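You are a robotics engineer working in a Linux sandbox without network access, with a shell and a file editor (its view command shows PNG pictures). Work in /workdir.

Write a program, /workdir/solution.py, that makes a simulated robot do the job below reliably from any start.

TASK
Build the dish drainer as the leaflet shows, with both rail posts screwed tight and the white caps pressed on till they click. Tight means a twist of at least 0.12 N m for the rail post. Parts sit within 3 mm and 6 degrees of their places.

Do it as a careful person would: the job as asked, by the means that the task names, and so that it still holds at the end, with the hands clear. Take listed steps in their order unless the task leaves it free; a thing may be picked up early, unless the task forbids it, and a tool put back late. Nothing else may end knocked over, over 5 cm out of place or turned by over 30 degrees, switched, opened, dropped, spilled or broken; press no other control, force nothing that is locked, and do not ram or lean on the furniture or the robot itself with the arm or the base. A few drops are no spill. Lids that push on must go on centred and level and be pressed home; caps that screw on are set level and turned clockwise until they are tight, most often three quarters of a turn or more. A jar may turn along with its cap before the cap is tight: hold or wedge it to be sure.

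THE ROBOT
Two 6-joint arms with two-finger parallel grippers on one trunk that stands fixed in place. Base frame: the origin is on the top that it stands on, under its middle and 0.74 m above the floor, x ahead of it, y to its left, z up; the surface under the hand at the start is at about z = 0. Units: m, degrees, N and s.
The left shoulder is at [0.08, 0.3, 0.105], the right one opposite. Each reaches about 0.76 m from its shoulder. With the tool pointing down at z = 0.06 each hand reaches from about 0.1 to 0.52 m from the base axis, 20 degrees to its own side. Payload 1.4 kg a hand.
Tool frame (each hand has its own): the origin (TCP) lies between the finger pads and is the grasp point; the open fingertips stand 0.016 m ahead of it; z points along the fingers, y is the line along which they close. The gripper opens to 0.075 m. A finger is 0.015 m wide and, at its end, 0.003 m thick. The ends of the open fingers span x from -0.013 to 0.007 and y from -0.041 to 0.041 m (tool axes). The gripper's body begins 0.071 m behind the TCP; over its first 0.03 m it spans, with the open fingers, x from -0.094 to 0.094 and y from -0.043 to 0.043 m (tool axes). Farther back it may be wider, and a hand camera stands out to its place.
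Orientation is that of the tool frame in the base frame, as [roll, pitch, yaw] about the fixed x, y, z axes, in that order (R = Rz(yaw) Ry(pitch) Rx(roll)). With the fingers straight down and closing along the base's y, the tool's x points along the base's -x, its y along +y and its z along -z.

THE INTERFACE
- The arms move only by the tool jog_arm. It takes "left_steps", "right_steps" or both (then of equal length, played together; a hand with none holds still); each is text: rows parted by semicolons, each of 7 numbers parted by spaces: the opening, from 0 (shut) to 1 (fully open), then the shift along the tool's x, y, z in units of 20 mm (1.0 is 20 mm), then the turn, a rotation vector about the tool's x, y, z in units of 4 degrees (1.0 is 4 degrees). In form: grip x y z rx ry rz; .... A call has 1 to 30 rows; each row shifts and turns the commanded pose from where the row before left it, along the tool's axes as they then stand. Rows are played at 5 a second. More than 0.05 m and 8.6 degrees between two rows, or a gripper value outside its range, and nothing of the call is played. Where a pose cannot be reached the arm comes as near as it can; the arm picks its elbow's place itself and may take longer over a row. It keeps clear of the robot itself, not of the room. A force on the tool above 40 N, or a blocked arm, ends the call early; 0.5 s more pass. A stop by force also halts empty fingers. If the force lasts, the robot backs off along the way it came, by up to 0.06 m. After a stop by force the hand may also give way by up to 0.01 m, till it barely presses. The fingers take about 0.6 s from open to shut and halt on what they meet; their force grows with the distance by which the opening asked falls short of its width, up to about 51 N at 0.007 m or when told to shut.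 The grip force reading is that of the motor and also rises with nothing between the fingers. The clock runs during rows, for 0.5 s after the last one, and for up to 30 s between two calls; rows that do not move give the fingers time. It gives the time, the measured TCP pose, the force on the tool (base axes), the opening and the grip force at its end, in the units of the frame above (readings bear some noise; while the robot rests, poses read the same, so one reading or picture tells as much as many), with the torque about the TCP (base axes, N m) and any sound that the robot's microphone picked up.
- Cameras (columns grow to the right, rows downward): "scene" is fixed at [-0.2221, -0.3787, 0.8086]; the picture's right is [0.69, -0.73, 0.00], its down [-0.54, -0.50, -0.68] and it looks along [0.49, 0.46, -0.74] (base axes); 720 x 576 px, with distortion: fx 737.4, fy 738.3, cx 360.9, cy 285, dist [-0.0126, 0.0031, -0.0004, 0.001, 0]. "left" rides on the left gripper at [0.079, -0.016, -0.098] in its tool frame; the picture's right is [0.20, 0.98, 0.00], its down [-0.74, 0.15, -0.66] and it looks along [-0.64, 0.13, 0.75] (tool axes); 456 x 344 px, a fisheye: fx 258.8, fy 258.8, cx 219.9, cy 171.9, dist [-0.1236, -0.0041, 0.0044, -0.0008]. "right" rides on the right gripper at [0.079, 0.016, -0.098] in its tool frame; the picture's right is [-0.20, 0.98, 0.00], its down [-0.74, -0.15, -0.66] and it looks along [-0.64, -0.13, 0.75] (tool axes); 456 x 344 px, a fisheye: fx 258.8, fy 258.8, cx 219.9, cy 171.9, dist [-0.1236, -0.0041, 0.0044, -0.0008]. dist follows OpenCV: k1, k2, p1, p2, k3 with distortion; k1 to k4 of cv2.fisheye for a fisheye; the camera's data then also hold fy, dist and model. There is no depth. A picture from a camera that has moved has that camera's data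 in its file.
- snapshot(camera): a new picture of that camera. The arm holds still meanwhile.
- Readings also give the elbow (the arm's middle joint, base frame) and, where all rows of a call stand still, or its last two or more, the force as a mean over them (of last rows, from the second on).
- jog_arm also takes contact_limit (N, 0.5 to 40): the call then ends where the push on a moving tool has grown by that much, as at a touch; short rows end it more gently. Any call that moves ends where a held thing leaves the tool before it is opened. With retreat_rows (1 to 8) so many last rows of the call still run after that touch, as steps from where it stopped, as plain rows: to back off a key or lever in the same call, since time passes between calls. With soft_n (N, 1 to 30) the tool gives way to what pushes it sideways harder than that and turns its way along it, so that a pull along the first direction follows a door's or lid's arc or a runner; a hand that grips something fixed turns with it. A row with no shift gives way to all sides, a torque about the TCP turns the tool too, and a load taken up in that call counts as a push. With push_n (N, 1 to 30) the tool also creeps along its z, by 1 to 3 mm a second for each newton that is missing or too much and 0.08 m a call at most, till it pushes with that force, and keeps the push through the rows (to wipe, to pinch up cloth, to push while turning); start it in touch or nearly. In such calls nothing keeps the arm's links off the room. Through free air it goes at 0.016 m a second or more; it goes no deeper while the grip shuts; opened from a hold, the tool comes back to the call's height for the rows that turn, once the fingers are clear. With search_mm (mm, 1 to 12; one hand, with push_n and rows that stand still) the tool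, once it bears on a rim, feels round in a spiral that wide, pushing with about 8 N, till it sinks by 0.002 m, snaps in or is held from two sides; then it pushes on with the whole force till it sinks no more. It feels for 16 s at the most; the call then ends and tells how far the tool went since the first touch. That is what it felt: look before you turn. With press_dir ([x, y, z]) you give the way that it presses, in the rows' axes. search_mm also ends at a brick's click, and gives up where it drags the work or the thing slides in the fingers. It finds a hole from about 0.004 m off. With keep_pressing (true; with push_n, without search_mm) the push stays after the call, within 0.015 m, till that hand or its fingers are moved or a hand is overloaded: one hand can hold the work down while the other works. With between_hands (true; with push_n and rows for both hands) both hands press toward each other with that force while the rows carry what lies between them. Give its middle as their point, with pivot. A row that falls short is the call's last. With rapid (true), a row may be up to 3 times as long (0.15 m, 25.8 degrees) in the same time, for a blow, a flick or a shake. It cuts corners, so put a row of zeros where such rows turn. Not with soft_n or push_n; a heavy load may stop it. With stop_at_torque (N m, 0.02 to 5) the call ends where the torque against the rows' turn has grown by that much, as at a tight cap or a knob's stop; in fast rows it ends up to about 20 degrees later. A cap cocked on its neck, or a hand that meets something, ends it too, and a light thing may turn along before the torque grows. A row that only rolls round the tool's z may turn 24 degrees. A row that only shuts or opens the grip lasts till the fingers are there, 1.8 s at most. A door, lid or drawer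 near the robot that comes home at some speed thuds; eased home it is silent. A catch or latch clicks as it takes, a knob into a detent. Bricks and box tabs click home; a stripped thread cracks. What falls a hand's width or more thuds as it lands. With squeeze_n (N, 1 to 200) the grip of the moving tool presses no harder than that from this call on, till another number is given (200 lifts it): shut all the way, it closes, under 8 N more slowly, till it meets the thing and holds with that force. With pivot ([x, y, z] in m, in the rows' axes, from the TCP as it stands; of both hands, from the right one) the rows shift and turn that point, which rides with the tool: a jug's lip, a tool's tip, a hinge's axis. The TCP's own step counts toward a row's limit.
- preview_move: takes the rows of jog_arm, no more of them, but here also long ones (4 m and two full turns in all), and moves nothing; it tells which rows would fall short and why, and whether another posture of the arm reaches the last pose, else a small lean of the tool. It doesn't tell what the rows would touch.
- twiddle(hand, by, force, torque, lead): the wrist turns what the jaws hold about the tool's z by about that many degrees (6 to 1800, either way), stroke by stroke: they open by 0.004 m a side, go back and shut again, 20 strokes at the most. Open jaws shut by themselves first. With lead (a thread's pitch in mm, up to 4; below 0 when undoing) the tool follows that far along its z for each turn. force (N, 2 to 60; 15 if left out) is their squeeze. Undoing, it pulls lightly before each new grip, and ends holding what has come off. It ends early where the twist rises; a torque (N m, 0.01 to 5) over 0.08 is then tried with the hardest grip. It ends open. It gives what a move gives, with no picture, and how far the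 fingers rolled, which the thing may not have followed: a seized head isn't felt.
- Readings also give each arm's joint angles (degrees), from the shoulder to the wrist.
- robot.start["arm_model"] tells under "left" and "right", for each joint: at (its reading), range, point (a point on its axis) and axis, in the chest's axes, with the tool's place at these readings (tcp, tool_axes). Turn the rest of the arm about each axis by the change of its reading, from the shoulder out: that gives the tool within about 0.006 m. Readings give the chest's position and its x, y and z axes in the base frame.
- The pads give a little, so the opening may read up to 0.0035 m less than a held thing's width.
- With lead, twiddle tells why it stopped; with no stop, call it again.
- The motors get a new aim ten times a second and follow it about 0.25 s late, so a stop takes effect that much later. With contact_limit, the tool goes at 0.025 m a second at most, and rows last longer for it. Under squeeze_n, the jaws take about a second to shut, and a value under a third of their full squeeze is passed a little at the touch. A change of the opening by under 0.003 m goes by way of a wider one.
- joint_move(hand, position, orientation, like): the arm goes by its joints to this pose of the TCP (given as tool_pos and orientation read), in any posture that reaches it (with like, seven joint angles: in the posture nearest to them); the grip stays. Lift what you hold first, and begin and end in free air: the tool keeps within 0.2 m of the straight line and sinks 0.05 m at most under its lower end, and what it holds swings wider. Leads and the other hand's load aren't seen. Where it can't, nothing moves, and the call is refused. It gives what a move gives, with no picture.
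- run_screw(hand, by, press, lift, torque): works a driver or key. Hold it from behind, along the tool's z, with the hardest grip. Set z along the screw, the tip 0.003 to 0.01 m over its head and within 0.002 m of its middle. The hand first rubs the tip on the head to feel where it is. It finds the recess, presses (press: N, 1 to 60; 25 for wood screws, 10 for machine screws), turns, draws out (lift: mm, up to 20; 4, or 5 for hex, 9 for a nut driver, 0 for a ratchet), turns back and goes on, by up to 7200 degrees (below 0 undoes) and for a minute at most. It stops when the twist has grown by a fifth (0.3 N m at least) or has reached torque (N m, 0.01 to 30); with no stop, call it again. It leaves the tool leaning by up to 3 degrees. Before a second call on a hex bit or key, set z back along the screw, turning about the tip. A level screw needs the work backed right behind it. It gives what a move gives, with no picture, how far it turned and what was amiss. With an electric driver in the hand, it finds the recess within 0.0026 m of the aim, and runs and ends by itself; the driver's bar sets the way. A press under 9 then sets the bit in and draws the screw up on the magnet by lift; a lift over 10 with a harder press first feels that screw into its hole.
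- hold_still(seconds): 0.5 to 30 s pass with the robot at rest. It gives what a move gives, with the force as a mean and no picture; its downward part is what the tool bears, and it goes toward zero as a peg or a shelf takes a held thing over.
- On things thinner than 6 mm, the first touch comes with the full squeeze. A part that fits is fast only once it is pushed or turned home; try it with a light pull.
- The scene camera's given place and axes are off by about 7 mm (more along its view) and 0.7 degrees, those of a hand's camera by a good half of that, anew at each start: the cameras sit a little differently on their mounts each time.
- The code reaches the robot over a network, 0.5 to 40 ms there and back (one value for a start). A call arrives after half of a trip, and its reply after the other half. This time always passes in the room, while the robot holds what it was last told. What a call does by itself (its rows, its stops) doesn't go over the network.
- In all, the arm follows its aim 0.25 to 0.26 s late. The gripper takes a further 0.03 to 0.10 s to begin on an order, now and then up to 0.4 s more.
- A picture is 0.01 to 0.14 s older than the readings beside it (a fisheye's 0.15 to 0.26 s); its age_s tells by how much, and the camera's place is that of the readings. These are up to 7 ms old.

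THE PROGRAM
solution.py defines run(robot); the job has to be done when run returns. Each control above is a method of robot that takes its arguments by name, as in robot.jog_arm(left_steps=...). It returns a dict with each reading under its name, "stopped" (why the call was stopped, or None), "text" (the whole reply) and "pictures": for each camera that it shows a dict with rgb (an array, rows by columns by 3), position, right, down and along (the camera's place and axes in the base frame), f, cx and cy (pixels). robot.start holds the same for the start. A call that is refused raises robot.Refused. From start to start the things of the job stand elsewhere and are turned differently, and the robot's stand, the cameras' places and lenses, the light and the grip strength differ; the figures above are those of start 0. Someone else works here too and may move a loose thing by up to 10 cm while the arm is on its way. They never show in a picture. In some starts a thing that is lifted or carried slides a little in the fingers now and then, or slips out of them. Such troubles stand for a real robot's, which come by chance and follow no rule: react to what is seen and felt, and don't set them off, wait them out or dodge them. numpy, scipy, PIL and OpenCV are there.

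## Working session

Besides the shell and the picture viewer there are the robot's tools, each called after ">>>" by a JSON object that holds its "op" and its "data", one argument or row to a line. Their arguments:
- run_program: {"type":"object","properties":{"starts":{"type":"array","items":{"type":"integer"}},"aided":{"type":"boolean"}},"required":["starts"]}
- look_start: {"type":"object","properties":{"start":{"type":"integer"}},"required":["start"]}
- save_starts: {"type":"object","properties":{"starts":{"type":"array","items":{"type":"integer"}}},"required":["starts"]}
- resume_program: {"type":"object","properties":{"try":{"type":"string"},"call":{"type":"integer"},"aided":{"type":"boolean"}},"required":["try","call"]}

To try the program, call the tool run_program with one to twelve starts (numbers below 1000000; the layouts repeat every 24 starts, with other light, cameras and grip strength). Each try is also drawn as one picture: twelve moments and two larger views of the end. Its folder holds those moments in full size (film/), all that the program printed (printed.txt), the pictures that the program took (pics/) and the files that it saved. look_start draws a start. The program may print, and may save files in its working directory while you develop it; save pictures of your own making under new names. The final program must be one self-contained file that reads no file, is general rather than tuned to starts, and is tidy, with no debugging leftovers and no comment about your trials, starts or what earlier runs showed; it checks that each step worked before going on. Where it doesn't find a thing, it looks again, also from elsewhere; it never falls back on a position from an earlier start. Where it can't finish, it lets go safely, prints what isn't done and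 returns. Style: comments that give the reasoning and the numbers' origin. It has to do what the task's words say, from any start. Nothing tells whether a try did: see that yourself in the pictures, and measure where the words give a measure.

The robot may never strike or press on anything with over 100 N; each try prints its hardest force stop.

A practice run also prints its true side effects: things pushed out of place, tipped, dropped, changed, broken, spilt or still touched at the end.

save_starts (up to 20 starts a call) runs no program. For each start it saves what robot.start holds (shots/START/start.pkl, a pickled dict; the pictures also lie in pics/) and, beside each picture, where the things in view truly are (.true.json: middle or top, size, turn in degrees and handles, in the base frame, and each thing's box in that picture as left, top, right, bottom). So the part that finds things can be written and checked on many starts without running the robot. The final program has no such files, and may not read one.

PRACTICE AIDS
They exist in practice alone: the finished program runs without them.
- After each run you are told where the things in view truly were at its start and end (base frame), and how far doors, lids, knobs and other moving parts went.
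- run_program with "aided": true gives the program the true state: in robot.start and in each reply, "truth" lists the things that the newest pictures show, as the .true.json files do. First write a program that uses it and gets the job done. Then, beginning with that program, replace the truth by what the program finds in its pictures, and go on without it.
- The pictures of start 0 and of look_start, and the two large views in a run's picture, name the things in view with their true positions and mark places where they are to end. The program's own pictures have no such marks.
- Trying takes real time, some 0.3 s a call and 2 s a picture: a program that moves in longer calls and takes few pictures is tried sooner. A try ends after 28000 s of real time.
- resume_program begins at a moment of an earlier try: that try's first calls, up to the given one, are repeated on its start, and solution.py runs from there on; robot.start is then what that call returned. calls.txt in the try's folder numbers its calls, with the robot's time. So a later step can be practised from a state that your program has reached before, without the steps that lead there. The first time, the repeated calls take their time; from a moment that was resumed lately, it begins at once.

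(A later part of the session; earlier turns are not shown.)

```bash
cd /workdir && cat src/50_parts.py src/60_world.py
```

```text
# ---------------------------------------------------------------- things

class Solid:
    """A box, or with no width a cylinder, round a thing's z axis; sizes in mm."""

    def __init__(self, low, high, length, width=None):
        self.round = width is None
        self.half = np.array([length, width or length, high - low]) * MM / 2
        self.middle = (low + high) * MM / 2 * EZ

    def distance(self, points):
        p = points - self.middle
        d = np.stack([norm(p[..., :2]), np.abs(p[..., 2])], -1) - self.half[1:] if self.round else np.abs(p) - self.half
        return norm(np.maximum(d, 0)) + np.minimum(d.max(-1), 0)

    def entry(self, eye, rays, swell):
        """How far each ray runs till it meets the solid, made larger all round by swell."""
        eye, half, rays = eye - self.middle, self.half + swell, rays + 1e-9
        a, b = (-half - eye) / rays, (half - eye) / rays
        near, far = np.minimum(a, b).max(-1), np.maximum(a, b).min(-1)
        if self.round:
            square, mixed = (rays[..., :2] ** 2).sum(-1), rays[..., :2] @ eye[:2]
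            root = np.sqrt(np.maximum(mixed ** 2 - square * (eye[:2] @ eye[:2] - half[0] ** 2), 0))
            near, far = np.maximum(near, (-mixed - root) / square), np.minimum(far, (root - mixed) / square)
        return np.where((near < far) & (near > 0), near, np.inf)

    def rim(self, spacing):
        if self.round:
            return circle(self.half[0], max(int(2 * np.pi * self.half[0] / spacing), 5))
        corners = np.array([(1, 1, 0), (-1, 1, 0), (-1, -1, 0), (1, -1, 0), (1, 1, 0)]) * self.half
        return np.concatenate([np.linspace(a, b, int(norm(b - a) / spacing) + 1, endpoint=False)
                               for a, b in zip(corners, corners[1:])])

    def skin(self, spacing):
        levels = np.linspace(-1, 1, int(2 * self.half[2] / spacing) + 2) * self.half[2]
        return np.concatenate([self.rim(spacing) + self.middle + z * EZ for z in levels])

    def outline(self, eye):
        """The silhouette as the eye sees it: points, tangents, and directions that lead off the solid."""
        eye, parts = eye - self.middle, []
        spacing = np.clip(self.half.max() / 8, 4 * MM, 12 * MM)
        if self.round:
            radius, tall = self.half[1], self.half[2] * EZ
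            toward, half = np.arctan2(eye[1], eye[0]), np.arccos(min(radius / norm(eye[:2]), 1))
            for spoke in spin(2, toward + np.array([half, -half]))[:, :3, 0]:
                parts.append(line_outline(radius * spoke - tall, radius * spoke + tall, spoke, spacing))
            for way in (-1, 1):
                face_shows = way * eye[2] > tall[2]
                arc = np.linspace(half, 2 * np.pi - half, 11) if face_shows else np.linspace(-half, half, 11)
                spokes = spin(2, toward + arc[1:-1])[:, :3, 0]
                parts.append((radius * spokes + way * tall, np.cross(EZ, spokes), spokes + way * EZ))
        else:
            faces = np.r_[np.eye(3), -np.eye(3)]
            beyond = faces @ eye - np.abs(faces) @ self.half
            facing = beyond >= min(beyond.max(), 0)
            for a in faces[facing]:
                for b in faces[~facing & (faces @ a == 0)]:
                    along = np.cross(a, b)
                    parts.append(line_outline((a + b - along) * self.half, (a + b + along) * self.half, a + b, spacing))
        return placed(pose(self.middle), join(*parts))


class Kind:
    """A shape, with its origin in the middle of the face that it rests on, and its colour.

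    Things whose sides look as grey as the table have a ring (height, radius) on top that stands out.
    """

    def __init__(self, name, colour, *solids, ring=None, weight=0.0):
        self.name, self.colour, self.solids, self.ring, self.weight = name, colour, solids, ring, weight
        self.round, self.half, self.middle = solids[0].round, solids[0].half, solids[0].middle
        self.width = 2 * self.half[1]
        self.low = min(s.middle[2] - s.half[2] for s in solids)
        self.high = max(s.middle[2] + s.half[2] for s in solids)

    def skin(self, spacing=13 * MM):
        return np.concatenate([s.skin(spacing) for s in self.solids])

    def rests(self):
        """The ways it can come to rest on something level: upright or upside down if it is squat, or on its side."""
        side = shift(z=self.half[1]) @ spin(0, np.pi / 2) @ pose(-self.middle)
        if not self.round:
            return [pose()]
        return [pose(), side, shift(z=self.high) @ spin(0, np.pi)] if self.high < 2 * self.width else [side]

    def outline(self, T, eye, whole=True):
        eye = apply(inverse(T), eye)
        points, tangents, outward = join(*[s.outline(eye) for s in self.solids])
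        # An edge counts only where the thing's other solids are neither in front of it nor behind it.
        bare = np.all([np.isinf(s.entry(eye, unit(points - eye), -0.5 * MM)) for s in self.solids], 0)
        outline = points[bare], tangents[bare], outward[bare]
        if self.ring and unit(eye)[2] > 0.3:
            (z, radius), spokes = np.array(self.ring) * MM, circle(1, 32)
            sides = (outline[0][:, 2] < z - MM) & whole
            outline = join([part[sides] for part in outline], (radius * spokes + z * EZ, np.cross(EZ, spokes), spokes))
        if self is RAIL and whole and eye[2] > self.high:
            outline = join(outline, *[hole_outline(np.array([x, 0, self.high]), 5.75 * MM, 12) for x in (-0.1, 0.1)])
        return placed(T, outline)


# Sizes measured in calibrated close-up pictures. A post is a body, a spigot on top and a stud below.
BASE = Kind("base", "wood", Solid(0, 28, 320, 170))
POST = Kind("rail post", "wood", Solid(0, 115, 22), Solid(115, 135, 10), Solid(-13, 0, 8), weight=0.35)
RAIL = Kind("cloth rail", "dark wood", Solid(0, 16, 236, 24), weight=0.55)
CUP = Kind("cutlery cup", "steel", Solid(0, 100, 56), ring=(100, 25.5), weight=0.9)
PLATE_PEG = Kind("plate peg", "wood", Solid(0, 95, 12))
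GLASS_PEG = Kind("glass peg", "dark wood", Solid(0, 135, 12))
CAP = Kind("cap", "white", Solid(0, 18, 21), Solid(18, 22, 12), ring=(18, 10.5))
LONG_HOLDER = Kind("holder of the plate pegs", "green", Solid(0, 22, 220, 89))
SHORT_HOLDER = Kind("holder of the posts", "green", Solid(0, 22, 140, 89))
LEAFLET = Kind("leaflet", "white", Solid(0, 297, 2, 420))
LEAFLET_LEAN = 28 * DEG
PEG_DEPTH, CUP_DEPTH, CAP_DEPTH = 18 * MM, 18 * MM, 12 * MM
THREAD, FIRST_TURN = 5 * MM, 45 * DEG       # a post's stud drops in freely up to its last 5 mm
# What comes in each holder, and where its origin is.
SLOTS = {LONG_HOLDER: [(PLATE_PEG, (x, y, 6)) for x in (-90, -45, 0, 45, 90) for y in (-27, 27)],
         SHORT_HOLDER: [(GLASS_PEG, (x, 25, 6)) for x in (-50, 0, 50)] + [(POST, (x, -25, 22)) for x in (-35, 35)]}


class Thing:
    """A thing in the room; it rides with its parent, which may be another thing or an arm."""

    def __init__(self, kind, place, parent=None):
        self.kind, self.fitted = kind, False
        self.put(place, parent)

    def put(self, place, parent=None):
        self.parent, self.local = parent, place if parent is None else inverse(parent.pose) @ place

    @property
    def pose(self):
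        return self.local if self.parent is None else self.parent.pose @ self.local

    @property
    def middle(self):
        return apply(self.pose, self.kind.middle)

    @property
    def skin(self):
        return apply(self.pose, self.kind.skin())


class Site(Thing):
    """A place for a part; depth is how far it goes into, or over, what it stands on."""

    def __init__(self, kind, place, parent=None, depth=0.0):
        super().__init__(kind, place, parent)
        self.depth, self.final = depth, parent is not None and parent.kind is BASE

    def has(self, part):
        """Whether the part's lower end is in this place, if not yet all the way."""
        gap = (part.pose - self.pose)[:3, 3]
        return norm(gap[:2]) < 6 * MM and abs(gap[2]) < self.depth - 5 * MM and part.pose[2, 2] > 0.9


def sites(stand):
    """The places in a holder, or those on the base in the leaflet's order.

    Within a step of the leaflet, the order keeps what is already fitted out of the hand's way.
    """
    def ordered(holes, direction):
        return [HOLES[k] for k in sorted(holes, key=lambda k: apply(stand.pose, HOLES[k]) @ direction)]

    if stand.kind is not BASE:
        return [Site(kind, stand.pose @ pose(np.array(at) * MM), stand, stand.kind.high - at[2] * MM - kind.low)
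                for kind, at in SLOTS[stand.kind]]
    steps = [(POST, ordered(POST_HOLES, -EY), 0, -POST.low),
             (RAIL, [HOLES[POST_HOLES].mean(0)], 2 * POST.half[2], POST.high - 2 * POST.half[2]),
             (CUP, [RECESS], -CUP_DEPTH, CUP_DEPTH),
             (PLATE_PEG, ordered(BACK_ROW, EY) + ordered(FRONT_ROW, EY), -PEG_DEPTH, PEG_DEPTH),
             (GLASS_PEG, ordered(GLASS_HOLES, -EX), -PEG_DEPTH, PEG_DEPTH),
             (CAP, ordered(GLASS_HOLES, -EX), GLASS_PEG.high - PEG_DEPTH - CAP_DEPTH, CAP_DEPTH)]
    return [Site(kind, stand.pose @ pose(hole + z * EZ), stand, depth) for kind, holes, z, depth in steps for hole in holes]


def obstacle(place, *sizes):
    return Thing(Kind("obstacle", None, Solid(*sizes)), place)


def limbs(arm, q=PARKED):
    """An arm as three plain obstacles: upper arm, forearm and hand."""
    shoulder, elbow, _, _, tool = arm.frames(q)
    return [obstacle(shoulder, -45, 300, 95), obstacle(elbow @ shift(x=-0.02), -30, 290, 120),
            obstacle(tool, -215, 16, 220, 110)]


# ---------------------------------------------------------------- the room, and ways through it

# Friction and lag leave a travelling hand up to about a centimetre off its path.
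CLEARANCE = 18 * MM
FAR = 40 * MM
# About how far the hand's outer parts go when a joint turns by a radian.
JOINT_SWEEP = np.array([0.35, 0.35, 0.3, 0.22, 0.18, 0.1])


def sweep(a, b):
    return norm((a - b) * JOINT_SWEEP)


def wall(y):
    return obstacle(shift(y=y + 0.5), 0, 2000, 3000, 1000)


class World:
    """All that is known to be in the room, and how to move the arms among it."""

    def __init__(self, robot):
        self.arms = [Arm(robot, side) for side in ("left", "right")]
        self.random = np.random.default_rng(0)
        self.table = obstacle(pose(), -100, 0, 3000, 3000)
        # The robot's own fixed parts: a mast that leans back between the arms, and each arm's foot and plate.
        mast = shift(z=0.1) @ spin(1, -27 * DEG)
        self.things = [self.table, obstacle(pose(), 0, 120, 110), obstacle(mast, 0, 700, 96)]
        for arm in self.arms:
            self.things += [obstacle(pose(arm.foot), 0, 130, 100), obstacle(pose(arm.foot), 0, 6, 74, 204)]
        # By its own readings, the robot also refuses to enter at least these spaces (mapped with preview_move).
        self.barred = [obstacle(pose(arm.foot), 0, 66, 78, 218) for arm in self.arms] + self.things[1:3]
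        # Space that the arms keep out of until they have looked: all that is lower than the tallest part,
        # the far side where the leaflet stands, and all to the left of where the left arm starts.
        self.unseen = [obstacle(pose(), 0, 165, 3000, 3000), wall(0.39),
                       obstacle(shift(x=0.39) @ spin(1, LEAFLET_LEAN) @ shift(x=0.2), 0, 300, 400, 3000)]

    def of(self, *kinds):
        return [thing for thing in self.things if thing.kind in kinds]

    def add(self, thing):
        self.things.append(thing)
        return thing

    @contextmanager
    def without(self, *things):
        """Takes things out of the room for a while, so that they hide nothing."""
        everything, self.things = self.things, [thing for thing in self.things if thing not in things]
        yield
        self.things = everything

    def other(self, arm):
        return self.arms[1 - self.arms.index(arm)]

    def distances(self, points, things, within):
        """The distance from each point to the nearest of these things, or about `within` if that is less."""
        flat = points.reshape(-1, 3)
        x, y, z = np.ascontiguousarray(flat.T)
        least, most, nearest = flat.min(0), flat.max(0), np.full(len(flat), within)
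        for thing in things:
            T = thing.pose
            for solid in thing.kind.solids:
                middle, half = apply(T, solid.middle), np.abs(T[:3, :3]) @ solid.half + within
                if (middle - half < most).all() and (middle + half > least).all():
                    near = np.flatnonzero((np.abs(z - middle[2]) < half[2]) & (np.abs(y - middle[1]) < half[1]))
                    near = near[np.abs(x[near] - middle[0]) < half[0]]
                    nearest[near] = np.minimum(nearest[near], solid.distance((flat[near] - T[:3, 3]) @ T[:3, :3]))
        return nearest.reshape(points.shape[:-1])

    def around(self, arm, ignore=()):
        """What an arm must keep off. One arm works at a time, and the other is parked meanwhile."""
        things = [thing for thing in self.things if thing is not arm.held and thing not in ignore]
        return things + self.unseen + limbs(self.other(arm))

    def gaps(self, arm, q, opening, ignore=()):
        """The free space round each of the arm's balls, for each row of joint angles."""
        centres, radii = arm.balls(q, opening)
        gaps = self.distances(centres, self.around(arm, ignore), LINK_RADIUS + FAR)
        shoulder, *_, tool = arm.frames(q)
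        hand = apply(tool @ inverse(arm.true_pose(q)), centres[:, LINK_BALLS:])
        upper = apply(inverse(shoulder), hand)
        upper[..., 2] -= np.clip(upper[..., 2], 0, arm.lengths[0])
        upper = norm(upper) - LINK_RADIUS
        upper[:, 1:1 + len(HAND_BALLS)] -= 12 * MM
        gaps[:, LINK_BALLS:] = np.min([gaps[:, LINK_BALLS:], upper, self.distances(hand, self.barred, LINK_RADIUS + FAR)], 0)
        return np.minimum(gaps - radii, FAR)

    def clearance(self, arm, q):
        """The least free space round the arm and what it holds."""
        gaps = self.gaps(arm, q, max(arm.width, arm.opening)).min(1)
        if arm.held:
            skin = apply(arm.true_pose(q) @ arm.held.local, arm.held.kind.skin())
            gaps = np.minimum(gaps, self.distances(skin, self.around(arm), FAR).min(1))
        return gaps

    def depths(self, eye, rays, things, swell=0.0):
        """How far each ray runs till it meets one of these things."""
        depths = np.full(rays.shape[:-1], np.inf)
        for thing in things:
            T = thing.pose
            for solid in thing.kind.solids:
                depths = np.minimum(depths, solid.entry((eye - T[:3, 3]) @ T[:3, :3], rays @ T[:3, :3], swell))
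        return depths

    def shaft(self, arm, q):
        """The way straight up from these joints to where there is room, and the clearance along it."""
        rises = np.arange(0, 0.15, 0.005)
        path = arm.joints_for(shift(z=rises[1:]) @ arm.true_pose(q))
        path = np.r_[[q], path[np.cumprod(arm.room(path) > 2 * DEG) > 0]]
        gaps = np.maximum(self.clearance(arm, path), 0)
        free = np.cumprod(gaps > np.minimum(np.maximum.accumulate(gaps), 5 * MM) - 2 * MM)
        count = 1 + np.where(free, np.minimum(gaps, CLEARANCE) - 0.02 * rises[:len(gaps)], -1).argmax()
        return path[:count], gaps[:count]

    def route(self, arm, goal):
        """A free way to the goal, and the clearance along it.

        The shortest way over random stopovers, most of them higher up, is checked leg by leg;
        a blocked leg is struck out and the search repeated.
        """
        ends = np.array([arm.q, goal])
        tight = self.clearance(arm, ends)
        if tight[1] < 0:
            raise Setback(f"there is no room for the {arm.side} hand")

        def surplus(q, wanted):
            # The ends may be in tight places; from there the demand grows gradually.
            gaps = self.clearance(arm, q)
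            return gaps, gaps - np.minimum((tight - 2 * MM + 0.15 * sweep(q[:, None], ends)).min(1), wanted)

        for count, wanted in ((0, CLEARANCE), (60, CLEARANCE), (300, CLEARANCE / 2)):
            share = np.clip(self.random.uniform(-0.4, 1.4, (count, 1)), 0, 1)
            size = self.random.uniform(0.15, 1, (count, 1)) * (1 + count / 300)
            stray = size * DEG * self.random.normal([0, -22, 0, 0, 0, 0], [6, 8, 14, 14, 10, 10], (count, 6))
            nodes = np.clip(ends[0] + share * (ends[1] - ends[0]) + stray, *(arm.limits + [4 * DEG, -4 * DEG]).T)
            nodes = np.r_[ends, nodes[surplus(nodes, wanted + 5 * MM)[1] > 0] if count else nodes]
            lengths, legs = sweep(nodes[:, None], nodes) + 0.04, {}
            for _ in range(1 + count):
                before, chain = dijkstra(lengths, indices=1, return_predecessors=True)[1], [0]
                while before[chain[-1]] >= 0:
                    chain.append(before[chain[-1]])
                if len(chain) == 1:
                    break
                for i, j in zip(chain, chain[1:]):
                    if (i, j) not in legs:
                        q = np.linspace(nodes[i], nodes[j], int(sweep(nodes[i], nodes[j]) / 0.012) + 3)
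                        gaps, spare = surplus(q, wanted)
                        if spare.min() < 0:
                            lengths[i, j] = lengths[j, i] = 0
                            break
                        legs[i, j] = q, gaps
                else:
                    return join(*[legs[leg] for leg in zip(chain, chain[1:])])
        raise Setback(f"there is no free way for the {arm.side} hand")

    @staticmethod
    def paced(arm, q, gaps):
        """Cuts a way into rows that stay under jog_arm's limits, and are shorter where there is little room."""
        T = arm.frames(q)[-1]
        steps = inverse(T[:-1]) @ T[1:]
        rows = np.max([norm(steps[:, :3, 3]) / 0.036, norm(turn_of(steps)) / (7 * DEG),
                       np.abs(np.diff(q, axis=0)).max(1) / (9 * DEG)], 0)
        clock = np.r_[0, np.cumsum(rows / np.clip(0.12 + 1.3 * gaps[1:] / FAR, 0.12, 1))]
        # Half and quarter rows at the ends keep the hand from swinging past its goal.
        times = np.cumsum(np.r_[0.5, np.ones(int(clock[-1])), 0.5, 0.25, 0.1])
        times *= clock[-1] / times[-1]
        return np.stack([np.interp(times, clock, angles) for angles in q.T], -1)

    def rise(self, arm):
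        if not arm.anchored:
            arm.anchor(np.clip(arm.q, *arm.limits.T))
        path, gaps = self.shaft(arm, arm.q)
        if len(path) > 1:
            arm.move(self.paced(arm, path, gaps))

    def park(self, arm):
        if sweep(arm.q, PARKED) > 0.02:
            self.rise(arm)
            arm.move(self.paced(arm, *self.route(arm, PARKED)))

    def go(self, arm, goal, opening=None):
        """Brings an arm up, across, and down to rest at the goal; the other one first withdraws."""
        self.rise(arm)
        self.park(self.other(arm))
        arm.opening = arm.opening if arm.held else opening
        path, gaps = self.shaft(arm, goal)
        arm.move(self.paced(arm, *join(self.route(arm, path[-1]), (path[::-1], gaps[::-1]))), still=2)
```

```bash
cd /workdir && cat src/70_find.py src/75_survey.py
```

```text
# ---------------------------------------------------------------- looking

LOOK_OPENING = 30 * MM
# The part of the table that the hands can work on, and the grain of maps of it.
WORK_AREA, CELL = np.array([(-0.15, 0.63), (-0.45, 0.63)]), 2.5 * MM
# How far a thing may be from where it is expected: shifts, then turns, in base axes.
LEVEL = np.array([10 * MM, 10 * MM, 0.3 * MM, 0.2 * DEG, 0.2 * DEG, 5 * DEG])
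LEANING = np.array([0.5 * MM, 0.5 * MM, 0.3 * MM, 2 * DEG, 2 * DEG, 0.1 * DEG])
SLANTING = np.array([10 * MM, 10 * MM, 6 * MM, 8 * DEG, 8 * DEG, 8 * DEG])


class Eyes:
    """Chooses where to look from, keeps the pictures, and finds things in them."""

    def __init__(self, world, pictures):
        self.world, self.views, self.calibration = world, [], None
        self.stances, self.windows, self.grey = {}, {}, {}
        for arm in world.arms:
            q = world.random.uniform([-110, -45, 35, -10, -55, -105], [110, 60, 150, 82, 55, 105], (40000, 6)) * DEG
            q = q[(arm.frames(q)[-1] @ arm.mount)[:, 2, 2] < -0.45]
            centres, radii = arm.balls(q, LOOK_OPENING)
            self.stances[arm] = q[(world.distances(centres, world.unseen, 0.1) - radii).min(1) > CLEARANCE + 5 * MM]
            self.windows[arm] = arm.view(pictures[arm.side], LOOK_OPENING)

    def look(self, arm):
        view = arm.look()
        view.limbs = limbs(self.world.other(arm)) + limbs(arm, arm.q)[:2]
        self.views = self.views[-40:] + [view]
        return view

    def prospect(self, arm, q, points):
        """How well (0 to 1) each point shows from these joints. What stands in the way counts for a single stance."""
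        camera, window = arm.true_pose(q) @ arm.mount, self.windows[arm]
        local, eye = apply(inverse(camera), points), camera[..., :3, 3]
        # From 0.25 m straight above, a pixel is about a millimetre, which is enough for any part.
        sharpness = 0.25 ** 2 * (eye[..., 2:] - points[:, 2]) / norm(local) ** 3
        quality = np.sqrt(np.clip(sharpness, 0, 1)) * window.shows(window.lens(local))
        if q.ndim == 1:
            things = self.world.things + limbs(self.world.other(arm))
            quality *= self.world.depths(eye, unit(points - eye), things) > norm(local) - 0.025
        return quality

    def tour(self, points, count, known=(), arm=None):
        """Takes the pictures that add most to the known ones about the points, from stances unlike recent ones."""
        arms = [arm] if arm else [arm for arm in self.world.arms if not arm.held]
        need, chosen, offers = np.ones(len(points)), {arm: [] for arm in arms}, {}
        for view in known:
            need *= 1 - 0.65 * self.prospect(view.arm, view.q, points)
        for arm in arms:
            q = self.stances[arm]
            q = q[self.world.clearance(arm, q) > CLEARANCE + 5 * MM]
            offers[arm] = q, self.prospect(arm, q, points)
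        for _ in range(count):
            ranked = []
            for arm, (q, quality) in offers.items():
                earlier = np.array([PARKED] + chosen[arm] + [view.q for view in self.views[-20:] if view.arm is arm])
                novelty = np.minimum(sweep(q[:, None], earlier).min(1) / 0.18, 1)
                for k in np.argsort(-novelty * (quality @ need))[:12]:
                    shown = self.prospect(arm, q[k], points)
                    ranked.append((novelty[k] * shown @ need, arm, q[k], shown))
            _, arm, q, shown = max(ranked, key=lambda offer: offer[0])
            chosen[arm].append(q)
            need *= 1 - 0.65 * shown
        views = []
        for arm, stances in sorted(chosen.items(), key=lambda each: -sweep(each[0].q, PARKED)):
            while stances:
                self.world.go(arm, stances.pop(sweep(np.array(stances), arm.q).argmin()), LOOK_OPENING)
                views.append(self.look(arm))
        return views

    def calibrate(self, views):
        """Learns the arms' errors and the base's place from those pictures that show its pattern of holes."""
        sightings = [(view, *match_holes(view)) for view in views]
        sightings = sorted([(view, inverse(view.pose) @ T, T, count) for view, T, count in sightings if count >= 7],
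                           key=lambda sighting: -sighting[3])

        def agreeing(place):
            return [s for s in sightings if norm(apply(s[2], HOLES) - apply(place, HOLES)).max() < 0.08]

        if not sightings:
            return 0
        sightings = max((agreeing(s[2]) for s in sightings), key=len)
        if self.calibration is None:
            self.calibration = Calibration(self.world.arms, sightings[0][2])
        for view, relative, _, _ in sightings:
            self.calibration.update(view, *fit_board(view, view.pose @ relative)[:2])
        for view in self.views:
            view.pose = view.arm.true_pose(view.q) @ view.arm.mount
        return len(sightings)

    def balance(self):
        """Takes each camera's colour of the grey table, which fills most of the space near the robot."""
        points = grid(np.arange(0, 0.25, 0.01), np.arange(-0.2, 0.2, 0.01), [0.0])
        for arm in self.world.arms:
            spots = [(view, view.project(points)) for view in self.views if view.arm is arm]
            self.grey[arm] = np.median(np.concatenate([sample(v.smooth, at)[v.shows(at)] for v, at in spots]), 0)

    def likeness(self, view, colour):
        """How much each pixel has a colour, from 0 to 1.

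        Logarithms of ratios to the table's grey do not change with the light: red over blue is about 0.5 on
        both woods, 0.13 on paper and 0.05 on the caps; green over red is 0.2 on the holders.
        """
        red, green, blue = cv2.split(np.log((view.smooth + 4) / (self.grey[view.arm] + 4)).astype(np.float32))
        patch = np.ones((5, 5))
        if colour in ("wood", "dark wood"):
            return ramp(red - blue, 0.12, 0.45)
        if colour == "green":
            return ramp(green - red, 0.03, 0.16) * ramp(green - blue, 0.02, 0.08)
        if colour == "white":
            return ramp(blue, -0.4, 0.8)
        if colour == "steel":
            return ramp(green - cv2.erode(green, patch), 0.1, 0.5) * ramp(green, -0.9, -0.4) * ramp(red - blue, 0.35, 0.2)
        busy = ramp(cv2.morphologyEx(green, cv2.MORPH_GRADIENT, patch), 0.12, 0.25)
        other = np.maximum(busy, ramp(green, -0.8, -1.1)) * ramp(np.abs(red - green), 0.15, 0.08)
        return cv2.morphologyEx(other, cv2.MORPH_CLOSE, np.ones((13, 13)))

    def in_sight(self, view, points, ignore=(), swell=1.5 * MM):
        things = [thing for thing in self.world.things if thing is not self.world.table and thing not in ignore]
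        depths = self.world.depths(view.eye, unit(points - view.eye), things + view.limbs, swell)
        return view.shows(view.project(points)) & (depths > norm(points - view.eye))

    def top_view(self, views, colour, z):
        """A map of the work area at height z: how much the pictures agree on the colour there."""
        xs, ys = [np.arange(low, high, 4 * CELL) + 1.5 * CELL for low, high in WORK_AREA]
        points, total, weights = grid(xs, ys, [z]), 0, 0.05

        def fine(values):
            return cv2.resize(values.reshape(len(xs), len(ys), -1).astype(np.float32), None, fx=4, fy=4)

        for view in views:
            rays, pixels = points - view.eye, view.project(points)
            weight = np.clip(0.25 ** 2 * -rays[:, 2] / norm(rays) ** 3, 0, 1) * view.shows(pixels)
            weight[weight > 0] *= self.in_sight(view, points[weight > 0], swell=4 * MM)
            total = total + fine(weight) * cv2.remap(self.likeness(view, colour), fine(pixels), None, cv2.INTER_LINEAR)
            weights = weights + fine(weight)
        return total / weights

    def guesses(self, kind, rest, views, count):
        """The likeliest poses of a thing that rests so: its cross-section is slid and turned over the top view."""
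        middle = apply(rest, kind.middle)[2]
        picture = self.top_view(views, kind.colour, middle + 0.97 * kind.half[2] * abs(rest[2, 2]) * kind.round)
        cells = int(norm(kind.half) / CELL) + 5
        section = grid(*[np.arange(-cells, cells + 1) * CELL] * 2, [middle])
        yaws = np.arange(0, 1 if kind.round and abs(rest[2, 2]) > 0.9 else 180, 4) * DEG
        scores = []
        for yaw in yaws:
            distance = kind.solids[0].distance(apply(inverse(spin(2, yaw) @ rest), section)).reshape(2 * cells + 1, -1)
            if kind is CUP:
                distance = np.abs(distance + MM) - 3 * MM
            inside, band = distance < 0, (distance > 2 * MM) & (distance < 10 * MM)
            kernel = inside / inside.sum() - band / band.sum()
            scores.append(cv2.filter2D(picture, -1, kernel, borderType=cv2.BORDER_REPLICATE))
        best, turns, found = np.max(scores, 0), np.argmax(scores, 0), []
        for _ in range(count):
            i, j = np.unravel_index(best.argmax(), best.shape)
            found.append((best[i, j], flat_pose(*(WORK_AREA[:, 0] + np.array([i, j]) * CELL), yaws[turns[i, j]]) @ rest))
            cv2.circle(best, (int(j), int(i)), int(max(kind.half.max(), 0.018) / CELL), -1.0, -1)
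        return found

    def fit(self, thing, views, search, spread=LEVEL, plain=False, frame=None):
        """The thing's pose by its outline in these pictures, and the share of the outline in sight that edges confirm.

        It is searched so far along x and y round its expected place. With plain, edges of any colour count.
        A frame gives other axes, and another pivot, for the search and the spread. Out of sight, the share is not a number.
        """
        T, kind, jobs = thing.pose, thing.kind, []
        for view in views:
            # Colour is no help with steel, nor with wood in front of the wooden base.
            backed = np.isfinite(self.world.depths(view.eye, unit(thing.middle - view.eye), self.world.of(BASE)))
            colourless = plain or kind is CUP or (kind is not BASE and "wood" in kind.colour and backed)
            outline = kind.outline(T, view.eye, colourless)
            usable = self.in_sight(view, outline[0], [thing])
            if usable.mean() > 0.2:
                jobs.append((view, [part[usable] for part in outline], None if colourless else self.likeness(view, kind.colour)))
        if not jobs:
            return T, np.nan
        if frame is None:
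            frame = pose(T[:3, 3] if abs(T[2, 2]) > 0.8 else thing.middle)
        search = np.broadcast_to(search, 2)
        pitch = max(1.2 * MM, np.sqrt(search.prod()) / 18)
        steps = grid(*[np.linspace(-1, 1, 2 * max(int(far / pitch), 1) + 1) for far in search])
        shifts = (steps * search) @ frame[:3, :2].T
        scores = sum(contrast(view, outline, shifts, likeness) for view, outline, likeness in jobs)
        start = pose(shifts[(scores * (1 - 0.15 * norm(steps))).argmax()])

        def moved(x):
            return start @ frame @ nudge(x) @ inverse(frame)

        # Each picture's own pose is good to a millimetre or two, which limits its say.
        doubt = np.diag([1.5 * MM] * 3 + [0.5 * DEG] * 3) ** 2
        weights, total, confirmed = 0, 0, 0
        for view, outline, likeness in jobs:
            x, information, hits = fit_edges(view, lambda y: placed(moved(y), outline), spread, likeness)
            weight = np.linalg.inv(np.linalg.inv(information + np.diag(spread ** -2)) + doubt) * (hits.sum() + 0.01) ** 2
            weights, total, confirmed = weights + weight, total + weight @ x, confirmed + hits.sum()
        return moved(np.linalg.solve(weights, total)) @ T, confirmed / (3 + sum(len(job[1][0]) for job in jobs))


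# ---------------------------------------------------------------- taking stock

# The share of a thing's outline that has to show for it to count as still there, and as newly found.
STILL_THERE, FOUND = 0.45, 0.65
STOCK = {LONG_HOLDER: 1, SHORT_HOLDER: 1, RAIL: 1, CUP: 1, CAP: 3, POST: 2, GLASS_PEG: 3, PLATE_PEG: 10}


class Survey:
    """Finds the things of the job and keeps track of them."""

    def __init__(self, world, eyes):
        self.world, self.eyes, self.base = world, eyes, None
        self.cells = grid(*[np.arange(low + 0.06, high, 0.04) for low, high in WORK_AREA], [0.0])
        self.cells[::2, 2] = CUP.high
        self.doubted, self.vouched = [], []

    def first_look(self):
        world, eyes = self.world, self.eyes
        for arm in world.arms:
            arm.move(np.linspace(arm.q, PARKED, 11)[1:])
        if not any(eyes.calibrate(eyes.tour(self.cells, count)) for count in (10, 6)):
            raise Setback("the base is nowhere to be seen")
        self.base = self.base or world.add(Thing(BASE, eyes.calibration.board))
        for arm in world.arms:
            if not any(eyes.calibrate(eyes.tour(apply(self.base.pose, HOLES), 4, arm=arm)) > 1 for _ in range(2)):
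                raise Setback(f"the {arm.side} camera does not make out the base")
        self.base.put(eyes.calibration.board)
        eyes.balance()
        views = eyes.views
        if not world.of(LEAFLET):
            self.find_leaflet(views)
        if not self.take_stock(views):
            views = eyes.tour(self.cells, 12)
            self.take_stock(views)
        self.find_clutter(views)
        # A wall runs along the table's left side, beyond the left arm's plate and beyond all that is on the table.
        edge = max(thing.skin[:, 1].max() for thing in world.things if thing.kind.colour)
        world.unseen = [wall(max(0.44, edge + 0.02))]
        return True

    def find_leaflet(self, views):
        """The leaflet stands somewhere close behind the base, as a tent."""
        x, y = self.base.pose[:2, 3]
        leaflet = self.world.add(Thing(LEAFLET, shift(x + 0.14, y) @ spin(1, LEAFLET_LEAN)))
        for search in (0.1, 0.01):
            place, support = self.eyes.fit(leaflet, views, search)
            leaflet.put(place)
        trace('leaflet', place[:3, 3], yaw_of(place) / DEG, support)
        self.world.add(obstacle(place @ shift(z=LEAFLET.high) @ spin(1, -2 * LEAFLET_LEAN), -297, -8, 2, 410))

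    def find_clutter(self, views):
        """Whatever else stands on the table becomes an obstacle: blobs that no picture sees the bare table through."""
        solid = self.eyes.top_view(views, "anything", 0.05) > 0.7
        depth = distance_transform_edt(np.pad(solid, 1))[1:-1, 1:-1] * CELL
        known = [thing for thing in self.world.things if thing is not self.world.table]
        while depth.max() > 12 * MM:
            i, j = np.unravel_index(depth.argmax(), depth.shape)
            place, radius = shift(*(WORK_AREA[:, 0] + np.array([i, j]) * CELL)), min(depth[i, j], 0.04)
            cv2.circle(depth, (int(j), int(i)), int(1.7 * radius / CELL), 0.0, -1)
            if self.world.distances(place[:3, 3] + np.outer([0.01, 0.1], EZ), known, 0.05).min() > 0.04:
                self.world.add(obstacle(place, 0, 100, 2 * radius / MM + 6))

    def take_stock(self, views):
        """Enters what the pictures show of the job's things; tells whether all of them are known then."""
        world = self.world
        for kind, count in STOCK.items():
            while len(world.of(kind)) < count:
                thing = self.find(kind, views, fallen=kind in (POST, GLASS_PEG, PLATE_PEG))
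                if not thing:
                    break
                world.add(thing)
                if kind in SLOTS:
                    self.fill(thing, views)
        return all(len(world.of(kind)) >= count for kind, count in STOCK.items())

    def fill(self, holder, views):
        """Enters the parts that show in a holder, trying it both ways round."""
        world, trials = self.world, []
        for place in holder.pose @ spin(2, np.array([0, np.pi])):
            holder.put(place)
            parts = [Thing(site.kind, site.pose, holder) for site in sites(holder)]
            world.things += parts
            holder.put(self.eyes.fit(holder, views, 4 * MM)[0])
            trials.append((np.nan_to_num([self.eyes.fit(part, views, 2 * MM)[1] for part in parts]), parts, holder.pose))
            del world.things[-len(parts):]
            trace('  holder', holder.pose[:2, 3] * 1000, yaw_of(holder.pose) / DEG, trials[-1][0])
        supports, parts, place = max(trials, key=lambda trial: trial[0].sum())
        holder.put(place)
        world.things += [part for part, support in zip(parts, supports) if support > 0.3]

    def find(self, kind, views, fallen):
        """A thing of this kind that the pictures show and the world does not yet hold, or None.

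        A fallen part may have dropped into a hole, or lie any way up: on the table, on the base, or across its edge.
        """
        world, eyes = self.world, self.eyes
        # The pegs in a holder hide much of its outline.
        best, levels = (0.3 if kind in SLOTS else FOUND, None), [(0, LEVEL), (BOARD[2], LEVEL), (BOARD[2] / 2, SLANTING)]
        for site in [site for stand in world.of(BASE, *SLOTS) for site in sites(stand) if fallen and site.kind is kind]:
            if not any(site.has(part) for part in world.of(kind)):
                support = eyes.fit(site, views, 2 * MM)[1]
                if support > best[0]:
                    trace('  in hole', kind.name, support, site.middle * 1000)
                    best = support, Thing(kind, site.pose, site.parent)
        for (z, spread), rest in product(levels, kind.rests()) if fallen else [(levels[0], pose())]:
            for score, guess in eyes.guesses(kind, shift(z=z) @ rest, views, 1 if kind in SLOTS else 3 if fallen else 6):
                if score < 0.14:
                    break
                middle = pose(apply(guess, kind.middle))
                for turn in (0, np.pi)[:1 + (abs(rest[2, 2]) < 0.5)]:
                    thing = Thing(kind, middle @ spin(2, turn) @ inverse(middle) @ guess)
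                    for search in (8 * MM if kind.round else 20 * MM, 2 * MM):
                        place, support = eyes.fit(thing, views, search, spread)
                        thing.put(place)
                    support -= 0.05 * (spread is SLANTING)
                    if support > best[0]:
                        trace('  guess', kind.name, score, support, thing.middle * 1000, place[:3, 2])
                        best = support, thing
                if best[1] and best[0] + score > 1.1:
                    break
        return best[1]

    def sight_base(self, view):
        """Takes the base's place anew from a close picture, since work on it pushes it about."""
        world, eyes, base = self.world, self.eyes, self.base
        standing = [thing for thing in world.things if thing.parent is base]
        empty = np.flatnonzero(world.distances(apply(base.pose, HOLES), standing, FAR) > 5 * MM)
        fits = [fit_board(view, base.pose, empty, lambda points: eyes.in_sight(view, points, [base]), reaches)
                for reaches in ((4, 2.5, 1.5), (12, 8, 4, 2.5, 1.5))]
        place, information, hits = max(fits, key=lambda fit: fit[2].sum())
        if hits.sum() < max(10, 0.6 * len(hits)):
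            trace('  base unseen', hits.sum(), len(hits))
            return 0 if len(hits) > 30 else np.nan
        eyes.calibration.update(view, place, information)
        trace('  base', hits.sum(), len(hits), eyes.calibration.surprise, (eyes.calibration.board - base.pose)[:2, 3] * 1000, yaw_of(inverse(base.pose) @ eyes.calibration.board) / DEG)
        base.put(eyes.calibration.board)
        return hits.mean()

    def sight(self, thing, views):
        """Takes a thing's place anew if it is about where it was; gives the share of its outline that shows there."""
        eyes, kind, holder = self.eyes, thing.kind, thing.parent
        if thing is self.base:
            return np.fmax.reduce([self.sight_base(view) for view in views])
        if holder:
            self.sight(holder, views)
        expected = thing.pose
        if not kind.round:
            # The sides of a long thing look the same when it has been pushed along them.
            place, support = eyes.fit(thing, views, (kind.half[0], 10 * MM), frame=expected)
        else:
            place, support = eyes.fit(thing, views, 5 * MM if holder else 10 * MM)
        if holder and kind.round and support < FOUND:
            # A holder's holes are 2 mm wider than its pegs, which may lean in them by 7 degrees.
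            fits = [(place, support)]
            for lean in np.r_[[np.zeros(3)], circle(6 * DEG, 8)]:
                thing.put(pose(expected[:3, 3]) @ nudge(np.r_[0, 0, 0, lean]) @ spin(2, yaw_of(expected)), holder)
                fits.append(eyes.fit(thing, views, 2 * MM, LEANING))
            place, support = max(fits, key=lambda fit: np.nan_to_num(fit[1]))
        trace('  sight', kind.name, support, apply(place, kind.middle) * 1000, (place - expected)[:2, 3] * 1000, place[:2, 2] / DEG)
        thing.put(place if support > STILL_THERE else expected, holder)
        return support

    def review(self):
        """Checks from above that the loose things are still where they were, as someone else works here too."""
        loose = [thing for thing in self.world.things if thing.kind.colour and not thing.parent and thing.kind is not LEAFLET]
        views = self.eyes.tour(np.array([thing.middle for thing in loose]), 3)
        self.doubted += [thing for thing in loose if self.sight(thing, views) < STILL_THERE]
        self.resolve()
        return True

    def doubt(self, thing):
        """Breaks off a step because a close picture does not show a thing, unless others have just shown it there."""
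        if thing not in self.vouched:
            self.doubted.append(thing)
            raise Setback(f"the {thing.kind.name} does not show where it was")

    def resolve(self):
        while self.doubted:
            self.locate(self.doubted[-1])
            self.doubted.pop()

    def tours(self, near):
        """Ever more pictures of the table, first close round a point and then of all of it."""
        views = []
        for radius, count in ((0.17, 4), (0.3, 5), (2, 10)):
            away = norm((self.cells - near)[:, :2])
            views = views + self.eyes.tour(self.cells[away < away.min() + radius], count, views)
            yield views

    def locate(self, thing):
        """Looks for a thing that may have been moved, or for a lost one, which is not in the world."""
        world, kind = self.world, thing.kind
        known, riders = thing in world.things, [each for each in world.things if each.parent is thing]
        trace('locate', kind.name, thing.middle * 1000)
        for count, views in enumerate(self.tours(thing.middle)):
            if thing.parent and self.sight(thing.parent, views) < STILL_THERE:
                return self.locate(thing.parent)
            if known and self.sight(thing, views) > (STILL_THERE + FOUND) / 2:
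                return self.vouched.append(thing)
            with world.without(thing, *riders):
                found = self.find(kind, views, fallen=kind in GRIPS and (count > 0 or not known))
            if found:
                place = found.pose
                if not kind.round and place[:3, 0] @ thing.pose[:3, 0] < 0:
                    place = place @ spin(2, np.pi)
                if thing is self.base:
                    self.eyes.calibration.replace(place)
                thing.put(place, found.parent)
                return None if known else world.things.append(thing)
        print(f"No {kind.name} is to be seen.")
        if known and kind in GRIPS:
            world.things.remove(thing)
```

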